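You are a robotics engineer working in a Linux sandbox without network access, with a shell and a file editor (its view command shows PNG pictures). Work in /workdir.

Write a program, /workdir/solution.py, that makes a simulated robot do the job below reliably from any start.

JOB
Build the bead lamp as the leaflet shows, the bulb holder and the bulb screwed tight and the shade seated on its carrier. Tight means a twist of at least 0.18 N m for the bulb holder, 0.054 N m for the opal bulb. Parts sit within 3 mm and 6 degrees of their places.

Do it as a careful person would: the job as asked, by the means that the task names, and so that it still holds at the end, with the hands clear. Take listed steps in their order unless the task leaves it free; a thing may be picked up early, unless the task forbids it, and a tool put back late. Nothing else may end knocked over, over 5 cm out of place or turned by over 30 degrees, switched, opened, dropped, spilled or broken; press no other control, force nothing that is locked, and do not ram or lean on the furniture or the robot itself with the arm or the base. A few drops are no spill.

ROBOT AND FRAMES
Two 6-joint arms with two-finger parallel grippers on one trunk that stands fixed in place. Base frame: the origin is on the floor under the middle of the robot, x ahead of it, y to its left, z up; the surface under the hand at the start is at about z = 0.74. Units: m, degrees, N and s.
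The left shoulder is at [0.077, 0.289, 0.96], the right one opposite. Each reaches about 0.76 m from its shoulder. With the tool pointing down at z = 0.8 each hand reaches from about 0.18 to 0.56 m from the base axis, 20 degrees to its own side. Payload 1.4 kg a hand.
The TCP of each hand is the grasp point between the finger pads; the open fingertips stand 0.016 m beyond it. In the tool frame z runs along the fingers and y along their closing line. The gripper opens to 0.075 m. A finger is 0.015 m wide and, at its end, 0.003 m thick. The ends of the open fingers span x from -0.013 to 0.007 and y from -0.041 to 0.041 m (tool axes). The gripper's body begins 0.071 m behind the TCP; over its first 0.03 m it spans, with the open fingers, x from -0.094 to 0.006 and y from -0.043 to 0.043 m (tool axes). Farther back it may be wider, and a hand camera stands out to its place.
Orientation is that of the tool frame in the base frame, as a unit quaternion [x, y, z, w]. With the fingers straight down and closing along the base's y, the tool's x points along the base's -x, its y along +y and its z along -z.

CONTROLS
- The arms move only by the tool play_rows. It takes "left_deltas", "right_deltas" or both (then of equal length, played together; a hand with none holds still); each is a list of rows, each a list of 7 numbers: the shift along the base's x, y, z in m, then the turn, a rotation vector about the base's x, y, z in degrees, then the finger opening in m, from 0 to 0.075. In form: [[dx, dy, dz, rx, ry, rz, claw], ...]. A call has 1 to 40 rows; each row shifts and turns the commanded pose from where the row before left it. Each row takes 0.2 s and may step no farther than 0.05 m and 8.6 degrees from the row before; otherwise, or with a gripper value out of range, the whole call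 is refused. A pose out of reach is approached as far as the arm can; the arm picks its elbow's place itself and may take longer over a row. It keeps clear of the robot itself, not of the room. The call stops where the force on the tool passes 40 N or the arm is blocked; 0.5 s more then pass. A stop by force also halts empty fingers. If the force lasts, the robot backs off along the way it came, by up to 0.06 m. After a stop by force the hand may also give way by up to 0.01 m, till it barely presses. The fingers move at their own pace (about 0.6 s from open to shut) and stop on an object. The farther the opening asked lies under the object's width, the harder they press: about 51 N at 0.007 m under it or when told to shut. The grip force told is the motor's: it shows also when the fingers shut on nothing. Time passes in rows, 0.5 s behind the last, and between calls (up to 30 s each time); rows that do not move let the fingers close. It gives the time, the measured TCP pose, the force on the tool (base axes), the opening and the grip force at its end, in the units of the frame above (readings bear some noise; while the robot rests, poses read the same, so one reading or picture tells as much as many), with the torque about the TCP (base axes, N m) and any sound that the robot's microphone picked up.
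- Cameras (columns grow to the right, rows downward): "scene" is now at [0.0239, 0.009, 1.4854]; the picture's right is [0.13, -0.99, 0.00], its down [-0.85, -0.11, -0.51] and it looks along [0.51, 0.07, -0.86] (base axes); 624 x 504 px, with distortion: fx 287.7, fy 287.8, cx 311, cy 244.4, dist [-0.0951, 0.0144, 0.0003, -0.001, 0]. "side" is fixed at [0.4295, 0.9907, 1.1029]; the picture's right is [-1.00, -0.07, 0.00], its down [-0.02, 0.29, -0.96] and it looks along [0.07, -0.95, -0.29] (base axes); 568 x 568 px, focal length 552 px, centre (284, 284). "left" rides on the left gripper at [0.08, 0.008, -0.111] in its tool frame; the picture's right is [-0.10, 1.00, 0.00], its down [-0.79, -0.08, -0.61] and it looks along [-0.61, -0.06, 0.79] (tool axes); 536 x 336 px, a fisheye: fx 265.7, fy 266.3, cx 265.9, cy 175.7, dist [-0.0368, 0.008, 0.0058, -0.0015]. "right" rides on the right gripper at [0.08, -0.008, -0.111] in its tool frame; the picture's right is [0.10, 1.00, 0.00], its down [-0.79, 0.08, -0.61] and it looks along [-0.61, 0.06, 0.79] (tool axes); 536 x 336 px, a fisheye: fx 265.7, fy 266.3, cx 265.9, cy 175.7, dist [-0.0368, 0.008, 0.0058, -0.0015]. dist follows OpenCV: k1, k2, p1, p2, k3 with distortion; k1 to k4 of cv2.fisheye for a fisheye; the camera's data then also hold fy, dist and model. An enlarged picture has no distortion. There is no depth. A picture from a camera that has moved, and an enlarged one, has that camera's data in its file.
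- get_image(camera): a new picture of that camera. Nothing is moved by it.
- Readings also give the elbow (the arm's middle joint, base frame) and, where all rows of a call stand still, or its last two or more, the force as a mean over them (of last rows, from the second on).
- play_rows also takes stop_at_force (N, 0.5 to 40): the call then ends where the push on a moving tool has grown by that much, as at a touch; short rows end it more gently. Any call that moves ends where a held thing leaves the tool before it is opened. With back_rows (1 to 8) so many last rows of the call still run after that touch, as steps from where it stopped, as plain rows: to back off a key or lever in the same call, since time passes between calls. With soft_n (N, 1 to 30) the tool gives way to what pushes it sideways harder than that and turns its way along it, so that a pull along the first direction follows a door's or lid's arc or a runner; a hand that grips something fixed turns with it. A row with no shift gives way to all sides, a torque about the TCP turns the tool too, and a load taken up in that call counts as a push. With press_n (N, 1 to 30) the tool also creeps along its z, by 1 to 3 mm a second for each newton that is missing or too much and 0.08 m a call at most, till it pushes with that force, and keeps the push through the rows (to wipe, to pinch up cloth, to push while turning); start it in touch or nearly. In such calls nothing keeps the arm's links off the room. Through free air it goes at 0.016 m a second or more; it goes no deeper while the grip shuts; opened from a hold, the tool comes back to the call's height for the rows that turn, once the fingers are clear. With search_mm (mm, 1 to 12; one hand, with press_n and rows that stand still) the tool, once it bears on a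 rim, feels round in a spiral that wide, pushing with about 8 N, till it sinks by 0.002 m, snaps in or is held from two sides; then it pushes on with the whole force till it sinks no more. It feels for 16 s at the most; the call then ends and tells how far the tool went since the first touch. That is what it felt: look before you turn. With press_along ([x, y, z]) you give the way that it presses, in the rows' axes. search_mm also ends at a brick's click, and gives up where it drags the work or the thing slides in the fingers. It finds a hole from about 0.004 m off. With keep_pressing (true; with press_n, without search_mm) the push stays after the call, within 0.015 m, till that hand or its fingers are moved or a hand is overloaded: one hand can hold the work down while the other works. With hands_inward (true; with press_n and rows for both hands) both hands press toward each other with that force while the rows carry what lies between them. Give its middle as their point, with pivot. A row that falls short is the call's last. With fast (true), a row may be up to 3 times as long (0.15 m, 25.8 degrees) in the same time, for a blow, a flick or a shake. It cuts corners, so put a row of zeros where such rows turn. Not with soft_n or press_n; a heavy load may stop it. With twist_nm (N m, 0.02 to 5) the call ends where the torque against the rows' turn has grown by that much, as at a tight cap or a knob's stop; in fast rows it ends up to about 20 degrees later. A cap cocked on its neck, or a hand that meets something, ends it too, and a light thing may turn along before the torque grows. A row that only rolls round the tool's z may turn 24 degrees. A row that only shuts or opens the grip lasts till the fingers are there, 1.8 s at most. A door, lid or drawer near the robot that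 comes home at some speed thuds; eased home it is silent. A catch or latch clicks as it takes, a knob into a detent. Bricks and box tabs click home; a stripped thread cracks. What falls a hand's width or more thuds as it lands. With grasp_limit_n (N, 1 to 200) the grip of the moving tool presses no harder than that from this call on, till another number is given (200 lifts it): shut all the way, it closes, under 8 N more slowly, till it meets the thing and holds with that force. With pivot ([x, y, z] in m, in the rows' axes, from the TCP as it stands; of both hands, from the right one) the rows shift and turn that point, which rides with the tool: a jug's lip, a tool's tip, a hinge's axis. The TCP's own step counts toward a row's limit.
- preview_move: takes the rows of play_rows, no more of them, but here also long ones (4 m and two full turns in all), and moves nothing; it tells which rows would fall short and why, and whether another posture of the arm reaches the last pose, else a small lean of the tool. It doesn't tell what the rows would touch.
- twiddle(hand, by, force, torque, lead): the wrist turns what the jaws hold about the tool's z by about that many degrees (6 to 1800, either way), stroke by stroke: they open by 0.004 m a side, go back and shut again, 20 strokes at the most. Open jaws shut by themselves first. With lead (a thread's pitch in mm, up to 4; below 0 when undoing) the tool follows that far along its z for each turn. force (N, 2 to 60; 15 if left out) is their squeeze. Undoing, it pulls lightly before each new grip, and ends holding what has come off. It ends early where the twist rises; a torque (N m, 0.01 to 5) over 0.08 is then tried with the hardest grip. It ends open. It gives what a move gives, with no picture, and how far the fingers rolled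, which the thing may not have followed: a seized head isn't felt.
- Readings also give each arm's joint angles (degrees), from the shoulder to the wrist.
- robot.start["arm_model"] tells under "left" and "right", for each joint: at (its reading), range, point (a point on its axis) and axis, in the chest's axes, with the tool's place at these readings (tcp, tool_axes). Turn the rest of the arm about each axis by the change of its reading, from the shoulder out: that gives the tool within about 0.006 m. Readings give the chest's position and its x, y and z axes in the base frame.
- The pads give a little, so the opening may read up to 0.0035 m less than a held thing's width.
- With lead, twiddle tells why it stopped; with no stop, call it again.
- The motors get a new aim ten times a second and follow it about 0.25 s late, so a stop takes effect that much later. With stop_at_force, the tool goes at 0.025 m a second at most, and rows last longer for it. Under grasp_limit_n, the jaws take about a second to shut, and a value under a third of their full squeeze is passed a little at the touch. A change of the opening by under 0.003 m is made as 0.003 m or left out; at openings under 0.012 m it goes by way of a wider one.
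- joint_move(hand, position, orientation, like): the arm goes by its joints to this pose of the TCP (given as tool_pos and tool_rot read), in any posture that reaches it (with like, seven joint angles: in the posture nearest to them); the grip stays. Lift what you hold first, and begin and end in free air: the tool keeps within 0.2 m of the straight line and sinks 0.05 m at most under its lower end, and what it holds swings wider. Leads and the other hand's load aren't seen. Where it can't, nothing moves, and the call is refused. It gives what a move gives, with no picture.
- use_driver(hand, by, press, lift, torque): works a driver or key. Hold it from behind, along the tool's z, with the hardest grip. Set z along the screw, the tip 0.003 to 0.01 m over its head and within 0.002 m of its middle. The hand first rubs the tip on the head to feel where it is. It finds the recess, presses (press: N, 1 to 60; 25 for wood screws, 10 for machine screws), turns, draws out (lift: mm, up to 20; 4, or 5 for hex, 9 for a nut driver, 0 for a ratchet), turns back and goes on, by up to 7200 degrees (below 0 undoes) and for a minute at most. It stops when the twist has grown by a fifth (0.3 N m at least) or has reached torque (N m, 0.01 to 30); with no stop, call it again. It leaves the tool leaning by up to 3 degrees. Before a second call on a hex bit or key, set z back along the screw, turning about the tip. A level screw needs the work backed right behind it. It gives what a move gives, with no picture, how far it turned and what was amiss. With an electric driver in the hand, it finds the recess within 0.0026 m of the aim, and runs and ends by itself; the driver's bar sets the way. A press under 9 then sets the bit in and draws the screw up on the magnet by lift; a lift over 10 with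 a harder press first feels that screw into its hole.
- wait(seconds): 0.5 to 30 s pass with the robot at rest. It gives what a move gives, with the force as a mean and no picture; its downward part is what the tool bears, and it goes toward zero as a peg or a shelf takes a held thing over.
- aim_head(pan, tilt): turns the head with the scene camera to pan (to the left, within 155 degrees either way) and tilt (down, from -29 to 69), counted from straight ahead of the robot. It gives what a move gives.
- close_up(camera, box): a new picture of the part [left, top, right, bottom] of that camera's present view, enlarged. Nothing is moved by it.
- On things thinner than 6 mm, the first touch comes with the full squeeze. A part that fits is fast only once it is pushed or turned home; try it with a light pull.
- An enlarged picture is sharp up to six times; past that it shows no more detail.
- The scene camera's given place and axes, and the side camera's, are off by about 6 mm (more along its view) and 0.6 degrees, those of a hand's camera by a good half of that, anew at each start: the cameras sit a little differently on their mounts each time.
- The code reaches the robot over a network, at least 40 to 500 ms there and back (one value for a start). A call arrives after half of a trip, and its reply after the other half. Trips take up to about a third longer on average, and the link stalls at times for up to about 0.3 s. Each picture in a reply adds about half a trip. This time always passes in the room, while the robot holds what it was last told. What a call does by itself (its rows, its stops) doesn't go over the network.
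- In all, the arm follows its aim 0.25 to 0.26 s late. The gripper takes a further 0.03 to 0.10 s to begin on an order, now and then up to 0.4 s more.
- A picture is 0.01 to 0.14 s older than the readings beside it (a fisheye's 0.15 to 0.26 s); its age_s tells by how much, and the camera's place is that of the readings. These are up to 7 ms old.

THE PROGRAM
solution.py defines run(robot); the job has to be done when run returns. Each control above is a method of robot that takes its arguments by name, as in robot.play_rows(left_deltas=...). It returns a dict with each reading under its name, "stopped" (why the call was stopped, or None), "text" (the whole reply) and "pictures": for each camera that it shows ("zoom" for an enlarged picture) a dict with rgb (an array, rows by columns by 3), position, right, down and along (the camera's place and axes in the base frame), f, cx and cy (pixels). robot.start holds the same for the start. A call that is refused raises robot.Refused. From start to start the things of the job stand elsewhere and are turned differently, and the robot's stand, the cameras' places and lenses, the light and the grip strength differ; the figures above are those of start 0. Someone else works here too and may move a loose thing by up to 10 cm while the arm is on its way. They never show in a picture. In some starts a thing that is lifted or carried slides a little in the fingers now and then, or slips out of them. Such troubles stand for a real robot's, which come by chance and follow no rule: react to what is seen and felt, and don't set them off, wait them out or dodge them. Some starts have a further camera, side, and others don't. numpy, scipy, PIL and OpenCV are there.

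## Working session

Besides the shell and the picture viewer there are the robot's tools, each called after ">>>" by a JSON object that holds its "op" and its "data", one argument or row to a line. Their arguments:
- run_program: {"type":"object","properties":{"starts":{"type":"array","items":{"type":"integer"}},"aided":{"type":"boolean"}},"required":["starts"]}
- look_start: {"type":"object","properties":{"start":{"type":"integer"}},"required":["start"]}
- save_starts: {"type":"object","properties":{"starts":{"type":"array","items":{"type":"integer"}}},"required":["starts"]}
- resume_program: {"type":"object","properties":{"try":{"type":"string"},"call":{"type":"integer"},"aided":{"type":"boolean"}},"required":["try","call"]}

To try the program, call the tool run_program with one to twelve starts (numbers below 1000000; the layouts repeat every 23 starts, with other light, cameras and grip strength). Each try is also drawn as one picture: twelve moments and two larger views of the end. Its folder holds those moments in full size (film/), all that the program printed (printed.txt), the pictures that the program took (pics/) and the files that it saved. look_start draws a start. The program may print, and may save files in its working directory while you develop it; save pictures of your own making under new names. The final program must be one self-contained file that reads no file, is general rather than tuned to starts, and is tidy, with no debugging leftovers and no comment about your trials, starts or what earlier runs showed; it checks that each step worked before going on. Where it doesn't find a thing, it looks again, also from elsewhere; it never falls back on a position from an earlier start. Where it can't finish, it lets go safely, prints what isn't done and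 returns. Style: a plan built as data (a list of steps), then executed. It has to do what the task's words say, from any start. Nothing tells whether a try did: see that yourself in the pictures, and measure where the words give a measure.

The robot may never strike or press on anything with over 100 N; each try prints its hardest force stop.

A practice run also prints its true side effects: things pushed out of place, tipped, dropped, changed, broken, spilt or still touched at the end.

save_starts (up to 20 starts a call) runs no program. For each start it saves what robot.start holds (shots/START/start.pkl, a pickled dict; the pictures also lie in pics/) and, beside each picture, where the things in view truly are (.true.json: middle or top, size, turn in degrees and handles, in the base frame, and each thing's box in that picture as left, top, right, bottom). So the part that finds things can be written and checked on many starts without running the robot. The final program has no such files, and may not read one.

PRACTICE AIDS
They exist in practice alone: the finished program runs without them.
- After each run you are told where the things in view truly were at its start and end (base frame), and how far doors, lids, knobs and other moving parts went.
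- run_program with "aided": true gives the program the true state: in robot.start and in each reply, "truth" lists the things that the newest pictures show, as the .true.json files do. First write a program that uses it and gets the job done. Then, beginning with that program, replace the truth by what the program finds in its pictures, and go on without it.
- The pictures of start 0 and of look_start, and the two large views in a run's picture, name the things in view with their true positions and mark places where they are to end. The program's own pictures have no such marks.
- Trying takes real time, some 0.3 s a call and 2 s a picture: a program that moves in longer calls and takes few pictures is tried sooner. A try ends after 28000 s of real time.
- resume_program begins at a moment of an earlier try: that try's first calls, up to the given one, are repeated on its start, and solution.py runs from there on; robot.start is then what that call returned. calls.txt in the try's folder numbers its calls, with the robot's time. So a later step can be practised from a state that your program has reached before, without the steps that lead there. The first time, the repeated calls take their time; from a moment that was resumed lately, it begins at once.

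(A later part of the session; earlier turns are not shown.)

```bash
cd /workdir; sed -n 1,700p solution.py
```

```text
import copy
import itertools
import math
from functools import cache, cached_property
import numpy as np
import cv2
from scipy import ndimage
from scipy.linalg import block_diag
from scipy.spatial import ConvexHull
from scipy.spatial.transform import Rotation

X, Y, UP = np.eye(3)
TABLE = 0.74


def unit(v):
    v = np.asarray(v, float)
    return v / np.maximum(np.linalg.norm(v, axis=-1, keepdims=True), 1e-12)


def rot(v):
    """Rotation matrices of rotation vectors (radians)."""
    v = np.asarray(v, float)
    return Rotation.from_rotvec(v.reshape(-1, 3)).as_matrix().reshape(v.shape + (3,))


def about(axis, angles):
    return rot(np.multiply.outer(angles, axis))


def rotvec(R):
    return Rotation.from_matrix(R.reshape(-1, 3, 3)).as_rotvec().reshape(R.shape[:-1])


def pose(R=np.eye(3), p=np.zeros(3)):
    T = np.zeros(np.broadcast_shapes(np.shape(R)[:-2], np.shape(p)[:-1]) + (4, 4))
    T[..., :3, :3], T[..., :3, 3], T[..., 3, 3] = R, p, 1
    return T


def inv(T):
    R = np.swapaxes(T[..., :3, :3], -1, -2)
    return pose(R, -(R @ T[..., :3, 3:])[..., 0])


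def apply(T, points):
    if T.ndim == 2:
        return np.asarray(points) @ T[:3, :3].T + T[:3, 3]
    return np.asarray(points) @ np.swapaxes(T[..., :3, :3], -1, -2) + T[..., None, :3, 3]


def shifted(T, shift):
    return pose(p=shift) @ T


def backed(T, by):
    return T @ pose(p=-by * UP)


def turned(T, R, point):
    """T turned by R about a point."""
    return pose(R, point - R @ point) @ T


def gap(A, B):
    """The shift and the turn that lead from pose A to pose B."""
    return np.r_[B[:3, 3] - A[:3, 3], rotvec(B[:3, :3] @ A[:3, :3].T)]


def line(A, B, count):
    """Poses on the straight way from A to B."""
    way = np.outer(np.linspace(0, 1, count), gap(A, B))
    return pose(rot(way[:, 3:]) @ A[:3, :3], A[:3, 3] + way[:, :3])


def angle(a, b):
    return math.degrees(math.acos(np.clip(unit(a) @ unit(b), -1, 1)))


def turn_onto(a, b):
    """The least rotation that takes direction a to b."""
    axis = np.cross(a, b)
    if np.linalg.norm(axis) < 1e-9:
        axis = np.cross(a, [0.6, 0.8, 0.0])
    return rot(unit(axis) * math.radians(angle(a, b)))


class Trouble(Exception):
    """A step did not go as planned."""


# Log RGB to tones: brightness, red over green, green over blue.
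TONES = np.array([[1 / 3, 2, 0], [1 / 3, -2, 2], [1 / 3, 0, -2]], np.float32)
EDGE = 0.025
# The range of each colour's tones, counted from the table's, just inside its outline.
COLOURS = {
    "brass": ((-1.1, 0.3, 0.7), (0.1, 0.8, 1.7)),
    "foot": ((-1.1, 0.42, 0.35), (0.0, 0.75, 0.85)),
    "blue": ((-1.0, -1.0, -1.4), (0.0, -0.22, -0.5)),
    "cream": ((-0.4, -0.08, -0.05), (0.6, 0.12, 0.22)),
    "red": ((-1.1, 0.5, -0.15), (-0.1, 1.6, 0.22)),
    "green": ((-1.0, -0.95, 0.05), (0.1, -0.28, 0.45)),
    "rope": ((-1.0, 0.18, 0.28), (-0.1, 0.42, 0.6)),
    "walnut": ((-1.3, 0.2, 0.15), (-0.35, 0.48, 0.45)),
    "black": ((-1.7, -0.08, -0.2), (-0.7, 0.15, 0.12)),
    "opal": ((-0.4, -0.15, -0.32), (0.7, 0.05, 0.03)),
    "glass": ((-1.5, -0.15, -0.32), (0.7, 0.14, 0.16)),
    "steel": ((-1.0, -0.1, -0.15), (-0.33, 0.15, 0.17)),
    "hole": ((-2.5, -1.5, -1.5), (-0.4, 2.0, 1.5)),
    "robot": ((-2.0, -0.3, -0.55), (-0.6, 0.08, 0.0)),
}
# How far (m) gloss or a rough surface can move the edge that shows from the true outline.
BLUR = {"blue": 0.0016, "red": 0.001, "green": 0.0008, "rope": 0.0006}


def likeness(tones, colour):
    """How well tones suit a colour, from 0 to 1."""
    low, high = np.float32(COLOURS[colour])
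    excess = np.maximum(np.maximum(low - tones, tones - high), 0) / np.float32([0.25, 0.12, 0.16])
    return np.exp(-0.5 * (excess ** 2).sum(-1))


class View:
    """A picture together with its camera. T maps camera axes to the world."""

    def __init__(self, picture, name="scene"):
        self.name = name
        self.rgb = np.ascontiguousarray(picture["rgb"], np.uint8)
        self.height, self.width = self.rgb.shape[:2]
        R = np.array([picture["right"], picture["down"], picture["along"]], float).T
        self.T = pose(Rotation.from_matrix(R).as_matrix(), picture["position"])
        self.f = float(picture["f"])
        self.focal = np.array([self.f, picture.get("fy", self.f)], float)
        self.centre = np.array([picture["cx"], picture["cy"]], float) - 0.5
        self.model = picture.get("model") if "dist" in picture else None
        self.dist = np.array(picture.get("dist", []), float)
        self.image = cv2.GaussianBlur(self.rgb.astype(np.float32), (0, 0), 0.6) + 12
        self.table, self.maps = np.zeros(3, np.float32), {}

    def tones(self, colours):
        """Colours of this picture as tones, counted from the table's."""
        return np.log(colours) @ TONES - self.table

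    def pixels(self, Pc):
        """Pixels of points given in the camera's axes."""
        xy = Pc[..., :2] / np.maximum(Pc[..., 2:], 1e-3)
        if self.model == "fisheye":
            r = np.maximum(np.linalg.norm(Pc[..., :2], axis=-1, keepdims=True), 1e-9)
            t = np.minimum(np.arctan2(r, Pc[..., 2:]), 1.5)
            xy = Pc[..., :2] / r * t * np.polyval(np.r_[self.dist[::-1], 1.0], t * t)
        elif self.model:
            k1, k2, p1, p2, k3 = self.dist
            x, y = xy[..., 0], xy[..., 1]
            r2 = np.minimum(x * x + y * y, 4.0)
            s = 1 + r2 * (k1 + r2 * (k2 + r2 * k3))
            xy = np.stack([x * s + 2 * p1 * x * y + p2 * (r2 + 2 * x * x),
                           y * s + 2 * p2 * x * y + p1 * (r2 + 2 * y * y)], -1)
        return xy * self.focal + self.centre

    def project(self, P):
        return self.pixels(apply(inv(self.T), P))

    def inside(self, uv, margin=0.0):
        return ((uv[..., 0] >= margin) & (uv[..., 0] <= self.width - 1 - margin)
                & (uv[..., 1] >= margin) & (uv[..., 1] <= self.height - 1 - margin))

    def cut(self, points, margin):
        """The part of this view that shows the points."""
        uv, size = self.project(points), np.array([self.width, self.height])
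        low = np.clip(uv.min(0) - margin, 0, size - 16).astype(int)
        high = np.clip(uv.max(0) + margin, low + 16, size).astype(int)
        part = copy.copy(self)
        part.image = self.image[low[1]:high[1], low[0]:high[0]]
        part.centre, (part.width, part.height), part.maps = self.centre - low, high - low, {}
        return part

    def map(self, shrink, kind):
        """The shrunk picture's "tones", their slopes "x" and "y", or their likeness to a colour."""
        if (shrink, kind) not in self.maps:
            if kind == "tones":
                small = cv2.resize(self.image, None, fx=1 / shrink, fy=1 / shrink, interpolation=cv2.INTER_AREA)
                result = self.tones(cv2.GaussianBlur(small, (0, 0), 0.9))
            elif kind in ("x", "y"):
                result = cv2.Sobel(self.map(shrink, "tones"), -1, int(kind == "x"), int(kind == "y"), scale=0.125)
            else:
                result = likeness(self.map(shrink, "tones"), kind).astype(np.float32)
            self.maps[shrink, kind] = result
        return self.maps[shrink, kind]


class Piece:
    """A convex piece of a thing, or (with facing) a flat mark on one such as a hole."""

    def __init__(self, points, colour, coarse=None, facing=None):
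        self.points, self.colour, self.facing = np.asarray(points, float), colour, facing
        self.middle = (self.points.min(0) + self.points.max(0)) / 2
        self.radius = np.linalg.norm(self.points - self.middle, axis=1).max()
        if facing is None:
            self.hull = ConvexHull(self.points if coarse is None else coarse)
            self.planes = np.unique(self.hull.equations.round(5), axis=0)

    def moved(self, T):
        coarse = apply(T, self.hull.points) if self.facing is None else None
        return Piece(apply(T, self.points), self.colour, coarse, None if self.facing is None else T[:3, :3] @ self.facing)

    def dots(self):
        """Points spread evenly over its surface."""
        corners = self.hull.points[self.hull.simplices]
        dense = np.vstack([(corners * t + np.roll(corners, 1, 1) * (1 - t)).reshape(-1, 3) for t in np.arange(8) / 8])
        apart, chosen = np.linalg.norm(dense - self.middle, axis=1) + 1, []
        while apart.max() > max(0.008, 0.2 * self.radius):
            chosen.append(dense[apart.argmax()])
            apart = np.minimum(apart, np.linalg.norm(dense - chosen[-1], axis=1))
        return np.array(chosen)

    def hides(self, eye, points, margin):
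        """Which of the points this piece, grown by margin, hides from the eye."""
        n, d = self.planes[:, :3], self.planes[:, 3] - margin
        rays = points - eye
        speed = rays @ n.T
        t = -(n @ eye + d) / np.where(np.abs(speed) < 1e-12, 1e-12, speed)
        enter = np.where(speed < 0, t, 0.0).max(1)
        leave = np.where(speed >= 0, t, 1.0).min(1)
        return enter < np.minimum(leave, 1.0)


def rings(profile, count):
    a = np.arange(count) * 2 * np.pi / count
    return np.array([[r * c, r * s, z] for r, z in profile
                     for c, s in zip(np.cos(a), np.sin(a))]) / 1000


def lathe(profile, colour):
    """A turned piece from (radius, height) pairs in mm."""
    few = list(profile[::max(1, len(profile) // 7)]) + [profile[-1]]
    return Piece(rings(profile, 72), colour, rings(few, 16))


def disc(radius, z, colour, facing=1):
    return Piece(rings([(radius, z)], 72), colour, facing=np.array([0.0, 0.0, facing]))


def prism(outline, low, high, colour, turn=0.0):
    """An (x, z) outline in mm drawn out along y, then turned about z by degrees."""
    points = np.array([[x, y, z] for x, z in outline for y in (low, high)]) / 1000
    return Piece(points @ rot(UP * np.radians(turn)).T, colour)


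def oval(radius, half, z, power, count=33):
    a = np.linspace(-np.pi / 2, np.pi / 2, count)
    r, h = np.abs(np.cos(a)), np.abs(np.sin(a))
    s = (r ** power + h ** power) ** (-1 / power)
    return list(zip(np.maximum(radius * r * s, 0.01), z + half * np.sin(a) * s))


class Thing:
    """A rigid thing: its pieces, its pose T, and how unsure (m) its place is."""

    def __init__(self, name, pieces, T=None):
        self.name, self.pieces, self.doubt, self.tight = name, pieces, 0.003, False
        self.T = np.eye(4) if T is None else T.copy()
        corners = np.vstack([p.points for p in pieces])
        self.middle = (corners.min(0) + corners.max(0)) / 2
        self.radius = np.linalg.norm(corners - self.middle, axis=1).max()

    @cached_property
    def dots(self):
        return np.vstack([piece.dots() for piece in self.pieces if piece.facing is None])

    def distance(self, points, far=0.06):
        """How far the points lie outside it, up to far."""
        local = apply(inv(self.T), points)
        result = np.full(len(local), far)
        for piece in self.pieces:
            if piece.facing is None:
                near = ((local - piece.middle) ** 2).sum(1) < (piece.radius + far) ** 2
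                if near.any():
                    outside = (local[near] @ piece.planes[:, :3].T + piece.planes[:, 3]).max(1)
                    result[near] = np.minimum(result[near], outside)
        return result

    def hides(self, eye, points, margin):
        eye, points = (apply(inv(self.T), p) for p in (eye, points))
        return np.any([piece.hides(eye, points, margin) for piece in self.pieces if piece.facing is None], 0)

    @property
    def centre(self):
        return apply(self.T, self.middle)

    @property
    def axis(self):
        return self.T[:3, 2]

    @property
    def level(self):
        return self.T[2, 3] - TABLE

    def at(self, z):
        """The point of its axis at this height (m) over its lower end."""
        return self.T[:3, 3] + z * self.T[:3, 2]


def straightened(thing, axis, point):
    """A thing's pose with its lower end at the point and its axis turned, the least it can, to this one."""
    return pose(turn_onto(thing.axis, axis) @ thing.T[:3, :3], point)


def grounded(thing, T):
    """A thing's pose T, raised or lowered till it touches the table."""
    return shifted(T, (TABLE - min(apply(T, piece.points)[:, 2].min() for piece in thing.pieces)) * UP)


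def bead(colour, radius, height):
    t = np.sin(np.linspace(-np.pi / 2, np.pi / 2, 29))
    taper = 0.14 * t * t + 0.25 * (1 - np.sqrt(1 - np.abs(t) ** 4.7))
    r = (radius - 0.12) * (1 - taper * (height / radius / 1.28) ** 2.5)
    return [lathe(list(zip(r, height / 2 * (1 + t))), colour),
            disc(5.9, height - 0.4, "hole"), disc(5.9, 0.4, "hole", -1)]


def carrier():
    pieces = [lathe([(13, 0), (13, 14.4), (12.3, 15.1)], "brass"), disc(5.3, 14.9, "hole")]
    for turn in (0, 90, 180, 270):
        pieces += [prism([(10, 0), (82.8, 0), (82.8, 2.6), (10, 2.6)], -3.9, 3.9, "brass", turn),
                   prism([(79.8, 2.6), (82.8, 0), (87, 12.6), (84, 13.1)], -3.9, 3.9, "brass", turn)]
    return pieces


BEADS = ("blue", "cream", "red", "green")
GLOBE = 0.0475
# Each part stands on its z = 0, with z along its axis.
SHAPES = {
    "foot": [lathe([(64.8, 0), (65.8, 1), (65.8, 17), (64.3, 18.5), (8, 22)], "foot"),
             lathe([(4.85, 22), (4.85, 169), (3.9, 170)], "brass")],
    "blue": bead("blue", 29, 38),
    "cream": bead("cream", 26, 33),
    "red": bead("red", 23, 29),
    "green": bead("green", 20, 24),
    "carrier": carrier(),
    "holder": [lathe([(10.3, 0), (13.3, 5.9), (13.3, 12.2)], "brass"), lathe([(13.1, 12.2), (13.1, 42)], "black"),
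               disc(5.3, 0.9, "hole", -1), disc(7.25, 40.3, "hole")],
    "bulb": [lathe(oval(22.4, 22.4, 1000 * GLOBE, 2), "glass"), lathe([(7, 16.8), (8.9, 19.8), (12.4, 31)], "glass"),
             lathe([(3.5, 0), (6.7, 3), (6.7, 16.8)], "steel")],
    "shade": [lathe([(77.1, 0), (78.2, 2), (26.6, 116.4)], "rope"),
              lathe([(24, 116.4), (26.7, 130), (24.7, 132)], "rope"), disc(22.6, 132, "hole")],
    "block": [prism([(-30, 0), (30, 0), (30, 22), (-30, 22)], -30, 30, "walnut"), disc(7.5, 22, "hole")],
}
# Heights (m) of a part's lower end over the table: where it meets the lamp,
# the highest at which it may be let go, and where it ends up.
LEVELS = {
    "blue": (0.17, 0.14, 0.022),
    "cream": (0.17, 0.14, 0.06),
    "red": (0.17, 0.14, 0.093),
    "green": (0.17, 0.14, 0.122),
    "carrier": (0.17, 0.148, 0.146),
    "holder": (0.17, 0.166, 0.162),
    "bulb": (0.204, 0.195, 0.187),
    "shade": (0.257, 0.1486, 0.1486),
}
SCREWED = ("holder", "bulb")


def outline(view, thing, others=(), spacing=5.0, most=90):
    """Visible edge points of a thing: world points, pixels, outward normals, colour names."""
    M = inv(view.T) @ thing.T
    eye = inv(M)[:3, 3]
    found = []
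    for piece in thing.pieces:
        if piece.colour is None or piece.facing is not None and piece.facing @ unit(eye - piece.middle) < 0.2:
            continue
        Pc = apply(M, piece.points)
        if Pc[:, 2].min() < 0.012:
            continue
        ring = cv2.convexHull((1000 * Pc[:, :2] / Pc[:, 2:]).astype(np.float32), returnPoints=False)[:, 0]
< truncated lines 375-396 >
... axis=1, keepdims=True)
    for other in others:
        if other is thing:
            continue
        back = inv(other.T)
        for piece in other.pieces:
            if piece.facing is None:
                towards = apply(other.T, piece.middle) - view.T[:3, 3]
                near = keep & (towards @ towards - (rays @ towards) ** 2 < (piece.radius + 0.004) ** 2)
                if near.any():
                    margin = 0.0015 if piece.colour in ("robot", None) else 0.0005
                    keep[near] = ~piece.hides(apply(back, view.T[:3, 3]), apply(back, P[near]), margin)
    return P[keep], view.project(P[keep]), normal[keep], colour[keep]


def sample(image, uv):
    uv = uv.astype(np.float32)
    flat = uv.reshape(len(uv), -1, 2)
    out = cv2.remap(image, flat[..., 0], flat[..., 1], cv2.INTER_LINEAR, borderMode=cv2.BORDER_REPLICATE)
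    return out.reshape(uv.shape[:-1] + image.shape[2:])


def snap(view, uv, normal, colour, reach, gain, gloss=0.0):
    """For each edge point: the offset (px) of the likeliest edge along its normal, and its quality.

    gain is the picture's scale (px per m) there. The thing's own colour
    is looked for just inside the edge; with gloss it may mirror others."""
    inset = max(3, int(0.0017 * gain))
    half = int(reach) + inset + 4
    s = np.arange(-half, half + 1.0)
    tangent = normal[:, ::-1] * [1, -1]
    line = uv[:, None] + s[None, :, None] * normal[:, None]
    colours = np.mean([sample(view.image, line + k * tangent[:, None]) for k in (-2, -1, 0, 1, 2)], 0)
    slope = ndimage.gaussian_filter1d(colours, 1.0, axis=1, order=1)
    slope = slope / colours.mean(1, keepdims=True) @ TONES
    edge = np.where((colour == "hole")[:, None], slope[..., 0].clip(0), np.linalg.norm(slope, axis=2))
    within = view.tones(np.roll(ndimage.uniform_filter1d(colours, 3, axis=1), inset, axis=1))
    quality = edge / (edge + EDGE)
    for name in set(colour):
        quality[colour == name] *= likeness(within[colour == name], name).clip(gloss * (name != "hole"))
    peak = (edge >= np.roll(edge, 1, 1)) & (edge > np.roll(edge, -1, 1)) & (np.abs(s) <= reach + 0.5)
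    best = np.argmax(peak * quality * np.exp(-0.5 * (s / reach) ** 2), 1).clip(1, 2 * half - 1)
    rows = np.arange(len(uv))
    a, b, c = (edge[rows, best + k] for k in (-1, 0, 1))
    offset = s[best] + np.clip(0.5 * (a - c) / np.minimum(a - 2 * b + c, -1e-9), -0.5, 0.5)
    return offset, (peak * quality)[rows, best]


def slide(view, uv, normal, colour, reach):
    """The shift (px) of a whole outline that fits the picture best, and its score."""
    k = 1.5 ** max(0, math.ceil(math.log(reach / 20, 1.5)))
    n = int(reach / k) + 1
    size = (2 * n + 1, 2 * n + 1)
    total = np.zeros(size)
    step = max(1, len(uv) // 120)
    for p, d, name in zip(((uv + 0.5) / k - 0.5)[::step], normal[::step], colour[::step]):
        ex, ey = (cv2.getRectSubPix(view.map(k, kind), size, tuple(p)) for kind in "xy")
        across, along = (np.linalg.norm(ex * a + ey * b, axis=2) for a, b in (d, (-d[1], d[0])))
        edge = np.maximum(across - along, 0)
        total += edge / (edge + EDGE) * cv2.getRectSubPix(view.map(k, name), size, tuple(p - 2 * d))
    total /= len(uv[::step])
    gy, gx = np.mgrid[-n:n + 1, -n:n + 1]
    i = np.argmax(total * (1 - 0.15 * (gx * gx + gy * gy) / n ** 2))
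    return np.array([gx.flat[i], gy.flat[i]]) * k, total.flat[i]


class Free:
    """Views and things that may shift and turn together about a point, with this covariance."""

    def __init__(self, members, point, cov):
        self.members, self.point, self.cov = members, np.array(point, float), cov
        self.basis = np.linalg.cholesky(cov + 1e-14 * np.eye(6))
        self.x = np.zeros(6)

    def move(self, dx):
        self.x += dx
        step = self.basis @ dx
        for member in self.members:
            member.T = shifted(turned(member.T, rot(step[3:]), self.point), step[:3])
        self.point = self.point + step[:3]


def spread(shift, turn, axes=np.eye(3)):
    """The covariance of a pose that is unsure by so many m and degrees along the axes."""
    basis = np.kron(np.eye(2), axes) * np.r_[np.broadcast_to(shift, 3), np.radians(np.broadcast_to(turn, 3))]
    return basis @ basis.T


def edge_rows(view, thing, frees, P, normal):
    """How the edge points move along their normals (px) with each freedom."""
    uv = view.project(P)
    g = np.stack([((view.project(P + 1e-5 * e) - uv) * normal).sum(1) for e in np.eye(3)], 1) / 1e-5
    rows = []
    for free in frees:
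        sign = any(m is thing for m in free.members) - any(m is view for m in free.members)
        rows.append(sign * np.c_[g, np.cross(P - free.point, g)] @ free.basis)
    return np.hstack(rows), np.linalg.norm(g, axis=1)


def fit(pairs, frees, others=(), search=0.0, reaches=(0.004, 0.002, 0.001, 0.0006)):
    """Move the freedoms till each (view, thing) pair's outline lies on the picture's edges.

    With search (m), each outline is first slid to its best place that near. Gives for
    each pair the share of its outline that was met, and the number of its points."""
    for reach in ([search] if search else []) + list(reaches):
        sliding = search and reach == search
        J, swell, r, w, scale, spans = [], [], [], [], [], []
        for view, thing in pairs:
            P, uv, normal, colour = outline(view, thing, others)
            spans.append(len(P) if len(P) >= 8 else 0)
            if not spans[-1]:
                continue
            rows, gain = edge_rows(view, thing, frees, P, normal)
            gain = np.median(gain)
            blur = np.array([min(BLUR.get(name, 0.0) * gain, 2.5) for name in colour])
            if sliding:
                shift, score = slide(view, uv, normal, colour, reach * gain)
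                offset, quality = normal @ shift, np.full(len(P), score)
                width = max(2.0, 0.15 * reach * gain)
            else:
                pixels = float(np.clip(reach * gain, 2.5, 40))
                gloss = 0.7 if thing.name in BEADS and view.f / gain < 0.18 else 0.0
                offset, quality = snap(view, uv, normal, colour, pixels, gain, gloss)
                offset += 0.5 * blur * (thing.name in BEADS)
                width = pixels / 3
            noise = np.hypot(math.hypot(0.35, 0.00012 * gain), 0.7 * blur) * max(1.0, math.sqrt(len(P) / 25))
            J.append(rows)
            swell.append(np.c_[colour != "hole", 3 * (colour == "hole")] * math.hypot(0.2, 0.00025 * gain))
            r.append(offset)
            w.append(np.c_[quality, noise ** -2])
            scale.append(np.hypot(width, blur))
        if not J:
            return [(0.0, 0)] * len(pairs)
        J, r, w, scale = np.hstack([np.vstack(J), block_diag(*swell)]), np.concatenate(r), np.vstack(w), np.concatenate(scale)
        x = np.concatenate([free.x for free in frees] + [np.zeros(2 * len(swell))])
        dx = np.zeros(len(x))
        for widen in (8, 4, 2, 1, 1, 0.7) if sliding else (2, 1, 1, 0.7):
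            weight = w[:, 0] ** 2 * w[:, 1] / (1 + ((r - J @ dx) / (scale * widen)) ** 2) ** 2
            H = (J.T * weight) @ J + np.eye(len(x))
            dx = np.linalg.solve(H, (J.T * weight) @ r - x)
        cov = np.linalg.inv(H)
        for i, free in enumerate(frees):
            free.move(dx[6 * i:6 * i + 6])
            free.cov = free.basis @ cov[6 * i:6 * i + 6, 6 * i:6 * i + 6] @ free.basis.T
    met = (w[:, 0] > 0.3) & (np.abs(r - J @ dx) < np.maximum(1.2 * scale, 1.0))
    return [(float(part.mean()) if len(part) else 0.0, len(part)) for part in np.split(met, np.cumsum(spans)[:-1])]


def ranked(views, thing, poses, others, search, inertia=0.0):
    """The poses in the order of how well the thing's outline, slid by up to search (m), fits the views.

    With inertia, those that are turned least from its present pose are preferred."""
    scores, trial = -inertia * np.linalg.norm(rotvec(poses[:, :3, :3] @ thing.T[:3, :3].T), axis=1), copy.copy(thing)
    others = [other for other in others if other.name != thing.name]
    for view in views:
        gain = view.f / np.linalg.norm(apply(poses[0], thing.middle) - view.T[:3, 3])
        view = view.cut(apply(poses, thing.dots).reshape(-1, 3), 1.5 * search * gain + 12)
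        for i, trial.T in enumerate(poses):
            P, uv, normal, colour = outline(view, trial, others, max(4.0, 0.003 * gain))
            if len(P) >= 10:
                scores[i] += (slide(view, uv, normal, colour, max(2.0, search * gain))[1] - 0.25) * len(P)
    return poses[np.argsort(-scores)]


UPPER_ARM, FOREARM, WRIST = np.array([0, 0, 0.264]), np.array([0.245, 0, 0.06]), np.array([0.074, 0, 0])
TOOL = np.array([0.044, 0, 0.1663])
TOOL_AXES = np.array([[0, 0, 1], [0, 1, 0], [-1, 0, 0.0]])
LOWEST, HIGHEST = np.radians([[-110, -60, -66, -85, -76, -114], [110, 112, 76, 85, 76, 114]])
FRICTION = np.radians([0.22, 0.58, 0.38, 0.33, 0.42, 0.42])
STIFFNESS = np.array([80, 80, 80, 9, 10, 10.0])
OPEN = 0.075


def chain(q):
    """Tool poses for joint angles q, with a point on and the direction of each joint's axis.

    All is counted from the point of the first axis that lies level with the shoulder."""
    R1 = about(UP, q[..., 0])
    R2, R3, R4 = (R1 @ about(Y, q[..., 1:k].sum(-1)) for k in (2, 3, 4))
    R5 = R4 @ about(UP, q[..., 4])
    R = R5 @ about(X, q[..., 5]) @ TOOL_AXES
    shoulder = 0.02 * R1[..., 0]
    elbow = shoulder + R2 @ UPPER_ARM
    cuff = elbow + R3 @ FOREARM
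    wrist = cuff + R4 @ WRIST
    points = np.stack([0 * wrist, shoulder, elbow, cuff, wrist, wrist], -2)
    axes = np.stack([R1[..., 2], R1[..., 1], R1[..., 1], R1[..., 1], R4[..., 2], R5[..., 0]], -2)
    return pose(R, wrist + R @ TOOL), points, axes


def joints(T):
    """The joint angles of tool poses; those out of reach come with a straight elbow."""
    wrist = T[..., :3, 3] - T[..., :3, :3] @ TOOL
    q1 = np.arctan2(wrist[..., 1], wrist[..., 0])
    Q = about(UP, -q1) @ T[..., :3, :3] @ TOOL_AXES.T
    pitch = np.arctan2(-Q[..., 2, 0], Q[..., 0, 0])
    out = np.hypot(wrist[..., 0], wrist[..., 1]) - 0.02 - WRIST[0] * np.cos(pitch)
    up = wrist[..., 2] + WRIST[0] * np.sin(pitch)
    a, b = UPPER_ARM[2], np.linalg.norm(FOREARM)
    bend = np.arccos(np.clip((out * out + up * up - a * a - b * b) / (2 * a * b), -1, 1))
    q2 = np.arctan2(out, up) - np.arctan2(b * np.sin(bend), a + b * np.cos(bend))
    q3 = bend - math.atan2(FOREARM[0], FOREARM[2])
    return np.stack([q1, q2, q3, pitch - q2 - q3, np.arcsin(np.clip(Q[..., 1, 0], -1, 1)),
                     np.arctan2(-Q[..., 1, 2], Q[..., 1, 1])], -1)


def levers(q):
    """The lever (m) of the hand's weight about each joint."""
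    T, points, axes = chain(q)
    middle = T[..., :3, 3] + T[..., :3, :3] @ [-0.03, 0, -0.085]
    return (np.cross(middle[..., None, :] - points, -UP) * axes).sum(-1)


class Calibration:
    """A Kalman filter for how an arm truly stands against what its motors read.

    Its rows: the base's and the tool's misplacement, and for each joint an offset,
    a sag under weight, a backlash, and a rest that holds only near the last look."""

    SPREAD = np.array([[0.009, 0.009, 0.007, 0.015, 0.02, 0.015],
                       [0.0015, 0.0015, 0.0015, 0.007, 0.007, 0.007],
                       np.radians([1.5, 1.5, 1.5, 1.8, 1.8, 3.0]),
                       np.radians([0.0, 2.0, 2.0, 3.0, 3.0, 3.0]),
                       np.radians([0.1, 0.05, 0.05, 0.06, 0.08, 0.1]),
                       np.radians([0.1, 0.1, 0.12, 0.18, 0.18, 0.2])])

    def __init__(self, origin):
        self.origin, self.strain = origin, 1.0
        self.x = np.zeros((6, 6))
        self.x[4, 0] = -math.radians(0.2)
        self.P = np.diag(self.SPREAD.ravel() ** 2)

    @property
    def base(self):
        return self.origin @ pose(rot(self.x[0, 3:]), self.x[0, :3])

    @property
    def tool(self):
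        return pose(rot(self.x[1, 3:]), self.x[1, :3])

    def errors(self, q, sense):
        """How far the links stand from the motors, which last turned in this sense."""
        return self.x[2] + self.x[3] * levers(q) + self.x[4] * sense + self.x[5]

    def angles(self, motors, sense):
        return motors + self.errors(motors + self.errors(motors, sense), sense)

    def forward(self, q):
        return self.base @ chain(q)[0] @ self.tool

    def inverse(self, T):
        return joints(inv(self.base) @ T @ inv(self.tool))

    def rates(self, q, sense):
        """How the tool shifts and turns with each of the filter's values."""
        T, points, axes = chain(q)
        turns = np.r_[np.cross(axes, T[:3, 3] - points).T, axes.T]
        base = np.eye(6)
        base[:3, 3:] = np.cross(np.eye(3), T[:3, 3]).T
        H = np.hstack([base, np.kron(np.eye(2), T[:3, :3]), turns, turns * levers(q), turns * sense, turns])
        return np.kron(np.eye(2), self.base[:3, :3]) @ H

    def age(self, travel):
        """Let the local rest fade as the joints travel so many radians."""
        keep = np.ones((6, 6))
        keep[5] = math.exp(-travel / 0.5 - 0.03)
        self.x *= keep
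        keep = keep.ravel()
        self.P = self.P * np.outer(keep, keep) + np.diag((1 - keep ** 2) * (self.strain * self.SPREAD.ravel()) ** 2)

    def burden(self, heavy):
        """Put the bending under a heavy load down to the local rest, or forget it again."""
        self.strain = 5.0 if heavy else 1.0
        self.age(np.inf)

    def doubt(self, motors, sense):
        H = self.rates(self.angles(motors, sense), sense)
        return H @ self.P @ H.T

    def learn(self, motors, sense, T, cov):
        """Take in that the tool was seen at T, with this remaining covariance."""
        H = self.rates(self.angles(motors, sense), sense)
        S = H @ self.P @ H.T
        K = self.P @ H.T @ np.linalg.inv(S)
        for _ in range(3):
            self.x += (K @ gap(self.forward(self.angles(motors, sense)), T)).reshape(6, 6)
        self.P = self.P - K @ (S - cov) @ K.T


def finger_pieces(opening):
    """The gripper in tool axes: sections (z, x from, x to, thickness) in mm."""
    sections = [(16.9, -5.8, 3.1, 0.1), (13, -12.2, 6.7, 0.2), (-28, -39.3, 8.4, 10),
                (-46, -60, 8.4, 17.7), (-54, -94, 8.4, 21), (-71, -94, 8.4, 26)]
    pieces = [prism([(-94, -71), (8, -71), (8, -101), (-94, -101)], -45, 45, None),
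              prism([(-80, -101), (-8, -101), (-8, -220), (-80, -220)], -38, 38, None)]
    for side in (1, -1):
        for part, colour in ((sections[:3], "robot"), (sections[2:4], "robot"), (sections[3:], None)):
            points = [[x, side * (500 * opening + 0.9 + y), z] for z, low, high, thick in part
                      for x, y in ((low, 0), (high, 0), (high, thick), (low, 2.5))]
            pieces.append(Piece(np.array(points) / 1000, colour))
    return pieces


class Arm:
    """One arm: where it truly is, what it holds, and its moves."""
```

```bash
cd /workdir; (timeout 500 python3 tools/fake.py 0 1 2 3 4 5 6 7 8 9 10 11 > /tmp/f1.txt 2>&1 &) ; timeout 500 python3 tools/fake.py 12 13 14 15 16 17 18 19 20 21 22 > /tmp/f2.txt 2>&1; sleep 15; cat /tmp/f1.txt /tmp/f2.txt | cut -c1-260
```

```text
0 shaR20 fooL39 [ 0.32 -0.1 ] bluR27>27_54 creR24>24_20 redL38>38_1 greL24>23_0 carL20>20_1 holL15>74 [R240/2] bulR33 bulL22>47 [R234/0] shaR41>41 | 871s 269c 139p cpu14
1 fooR21 [ 0.29 -0.1 ] bluL21>20_60 creL29>29_18 redR20>21_1 greR15>15_0 carL20>20_0 holL27>62 [R240/2] bulL53>49 [R234/0] shaR45>44 | 810s 250c 129p cpu8
2 holR9 fooL41 [ 0.38 -0.11] bluR30>30_54 creL30>30_18 redL36>36_1 greR24>24_0 carL29>29_0 holR14>74 [R234/0] RAKE shaR62 [ 0.7  -0.28] bulR49 bulR4>66 [R234/2] shaR50>50 | 902s 285c 145p cpu14
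3 fooL24 [ 0.28 -0.01] bluL15>15_62 creL18>18_24 redR27>26_1 greL23>24_0 carL20>20_0 holL38>50 [R234/0] bulR13 bulR28>41 [R234/2] shaR44>44 | 838s 258c 134p cpu11
4 shaR23 fooL47 [ 0.39 -0.13] bluR24>24_58 creL35>36_12 redL36>36_1 greR33>33_0 carL33>32_0 holL42>47 [R240/2] bulR40 bulL14>56 [R228/2] shaR41>41 | 865s 273c 139p cpu11
5 fooL24 [0.34 0.13] bluL24>24_58 creL12>11_24 redL18>18_1 greL33>33_0 carL23>24_0 holR2>87 [L240/2] bulR19>51 [L234/0] shaR56>57 | 798s 247c 129p cpu6
6 fooL30 [ 0.3  -0.11] bluR42>41_42 creL24>23_20 redL29>30_1 greR21>21_0 carL23>23_0 holL35 holL5>84 [R240/0] bulR28>43 [R240/0] shaR45>45 | 846s 259c 134p cpu11
7 fooL42 [0.39 0.05] bluL20>21_60 creL26>27_18 redL27>27_1 greL17>18_0 carL26>26_0 holR20>69 [L234/2] RAKE shaR68 [ 0.71 -0.25] RAKE shaR53 [ 0.57 -0.33] bulR25>44 [L150/17] shaL44>45 | 879s 278c 144p cpu8
8 fooL33 [0.38 0.03] bluL23>23_58 creL27>27_18 redL18>18_1 greR21>20_0 carL24>24_1 RAKE shaR45 shaL41 [ 0.56 -0.31] holR47>41 [L228/2] bulR52>23 [L150/17] shaL45>45 | 897s 278c 143p cpu8
9 fooL27 [0.34 0.07] bluL15>15_62 creL29>30_18 redR29>30_1 greL18>18_1 carL23>24_0 holR29 holR21>69 [L240/0] bulL51 bulL17>53 [L228/2] shaL50>50 | 861s 271c 139p cpu12
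10 fooL24 [ 0.28 -0.03] bluL12>11_62 creL29>30_18 redR24>24_1 greL30>30_0 carL15>15_0 holL17 holL29>59 [R240/0] bulR16>54 [R228/2] shaR42>42 | 830s 259c 134p cpu9
11 fooL30 [ 0.29 -0.13] bluR14>15_62 creL23>23_20 redL21>20_0 greL21>20_1 carL24>24_0 holR30>60 [R246/2] bulR40 bulL25>46 [R246/2] shaR41>41 | 846s 257c 134p cpu9
12 fooL30 [ 0.33 -0.05] bluL21>21_61 creL21>21_22 redL36>35_1 greR27>27_0 carL33>32_0 holL48>42 [R234/0] bulL51 bulL1>68 [R234/2] shaR45>44 | 814s 258c 134p cpu10
13 bulR11 fooL33 [ 0.38 -0.11] bluL45>44_38 creR33>33_14 redL30>30_1 RAKE shaR65 [0.54 0.05] greL36>36_1 carL29>30_0 holL5>84 [R234/0] bulR22>49 [R186/5] shaR56>57 | 879s 273c 141p cpu10
14 fooL24 [0.34 0.1 ] bluL12>11_62 creL23>23_20 redL15>15_1 greL42>41_0 carL20>21_0 holR48>42 [L246/5] bulL46>28 [L234/2] shaL50>50 | 799s 248c 129p cpu7
15 [ 0.3  -0.12] bluL24>23_57 creL24>23_20 redL33>32_1 greR30>29_0 carL20>21_1 holL38 holL8>80 [R246/2] bulR35>38 [R234/0] shaR44>45 | 793s 246c 129p cpu10
16 holR14 fooL33 [ 0.34 -0.09] bluR27>27_54 creR14>15_24 redL24>24_1 greR20>21_0 carL26>26_0 holR24 holL36>53 [R240/2] bulL53>49 [R234/2] shaR41>41 | 887s 274c 139p cpu15
17 [ 0.29 -0.12] bluR18>18_62 creR21>21_22 redR29>30_1 greR20>20_0 carL24>23_0 holL0>89 [R240/0] bulR46>28 [R240/0] shaR41>42 | 766s 234c 124p cpu9
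18 bluL6 fooL24 [0.33 0.09] bluL11>11_62 creL26>27_18 redL12>11_1 greR23>24_0 carL17>17_0 holR38>50 [L240/0] bulL52 bulR25>44 [L234/2] shaR50>51 | 870s 272c 139p cpu13
19 holR3 fooL27 [0.3  0.02] bluR23>24_58 creL8>9_24 redL14>15_1 greL23>24_0 carL14>15_0 holR30>60 [R234/0] bulR15>84 [L234/2] shaL45>45 | 831s 259c 134p cpu9
20 bulR16 fooL27 [ 0.29 -0.12] bluR17>17_63 creL32>32_14 redL33>33_1 greL33>33_0 carL29>29_0 holR24>66 [R240/0] bulR35>38 [R240/0] shaR41>42 | 831s 257c 134p cpu8
21 fooL18 [0.28 0.15] bluL15>15_62 creL2>3_28 redL21>20_1 greL18>18_0 carL14>15_0 RAKE shaR45 [ 0.59 -0.11] holR27 holR36>53 [L240/0] bulR16>53 [L240/0] shaR53>54 | 871s 271c 140p cpu9
22 redL9 fooL27 [0.33 0.06] bluL15>15_62 creL38>38_8 redL15>15_1 greL20>21_0 carL14>14_0 holR14>74 [L234/0] bulL46>28 [L234/2] shaR50>51 | 816s 256c 134p cpu8
```

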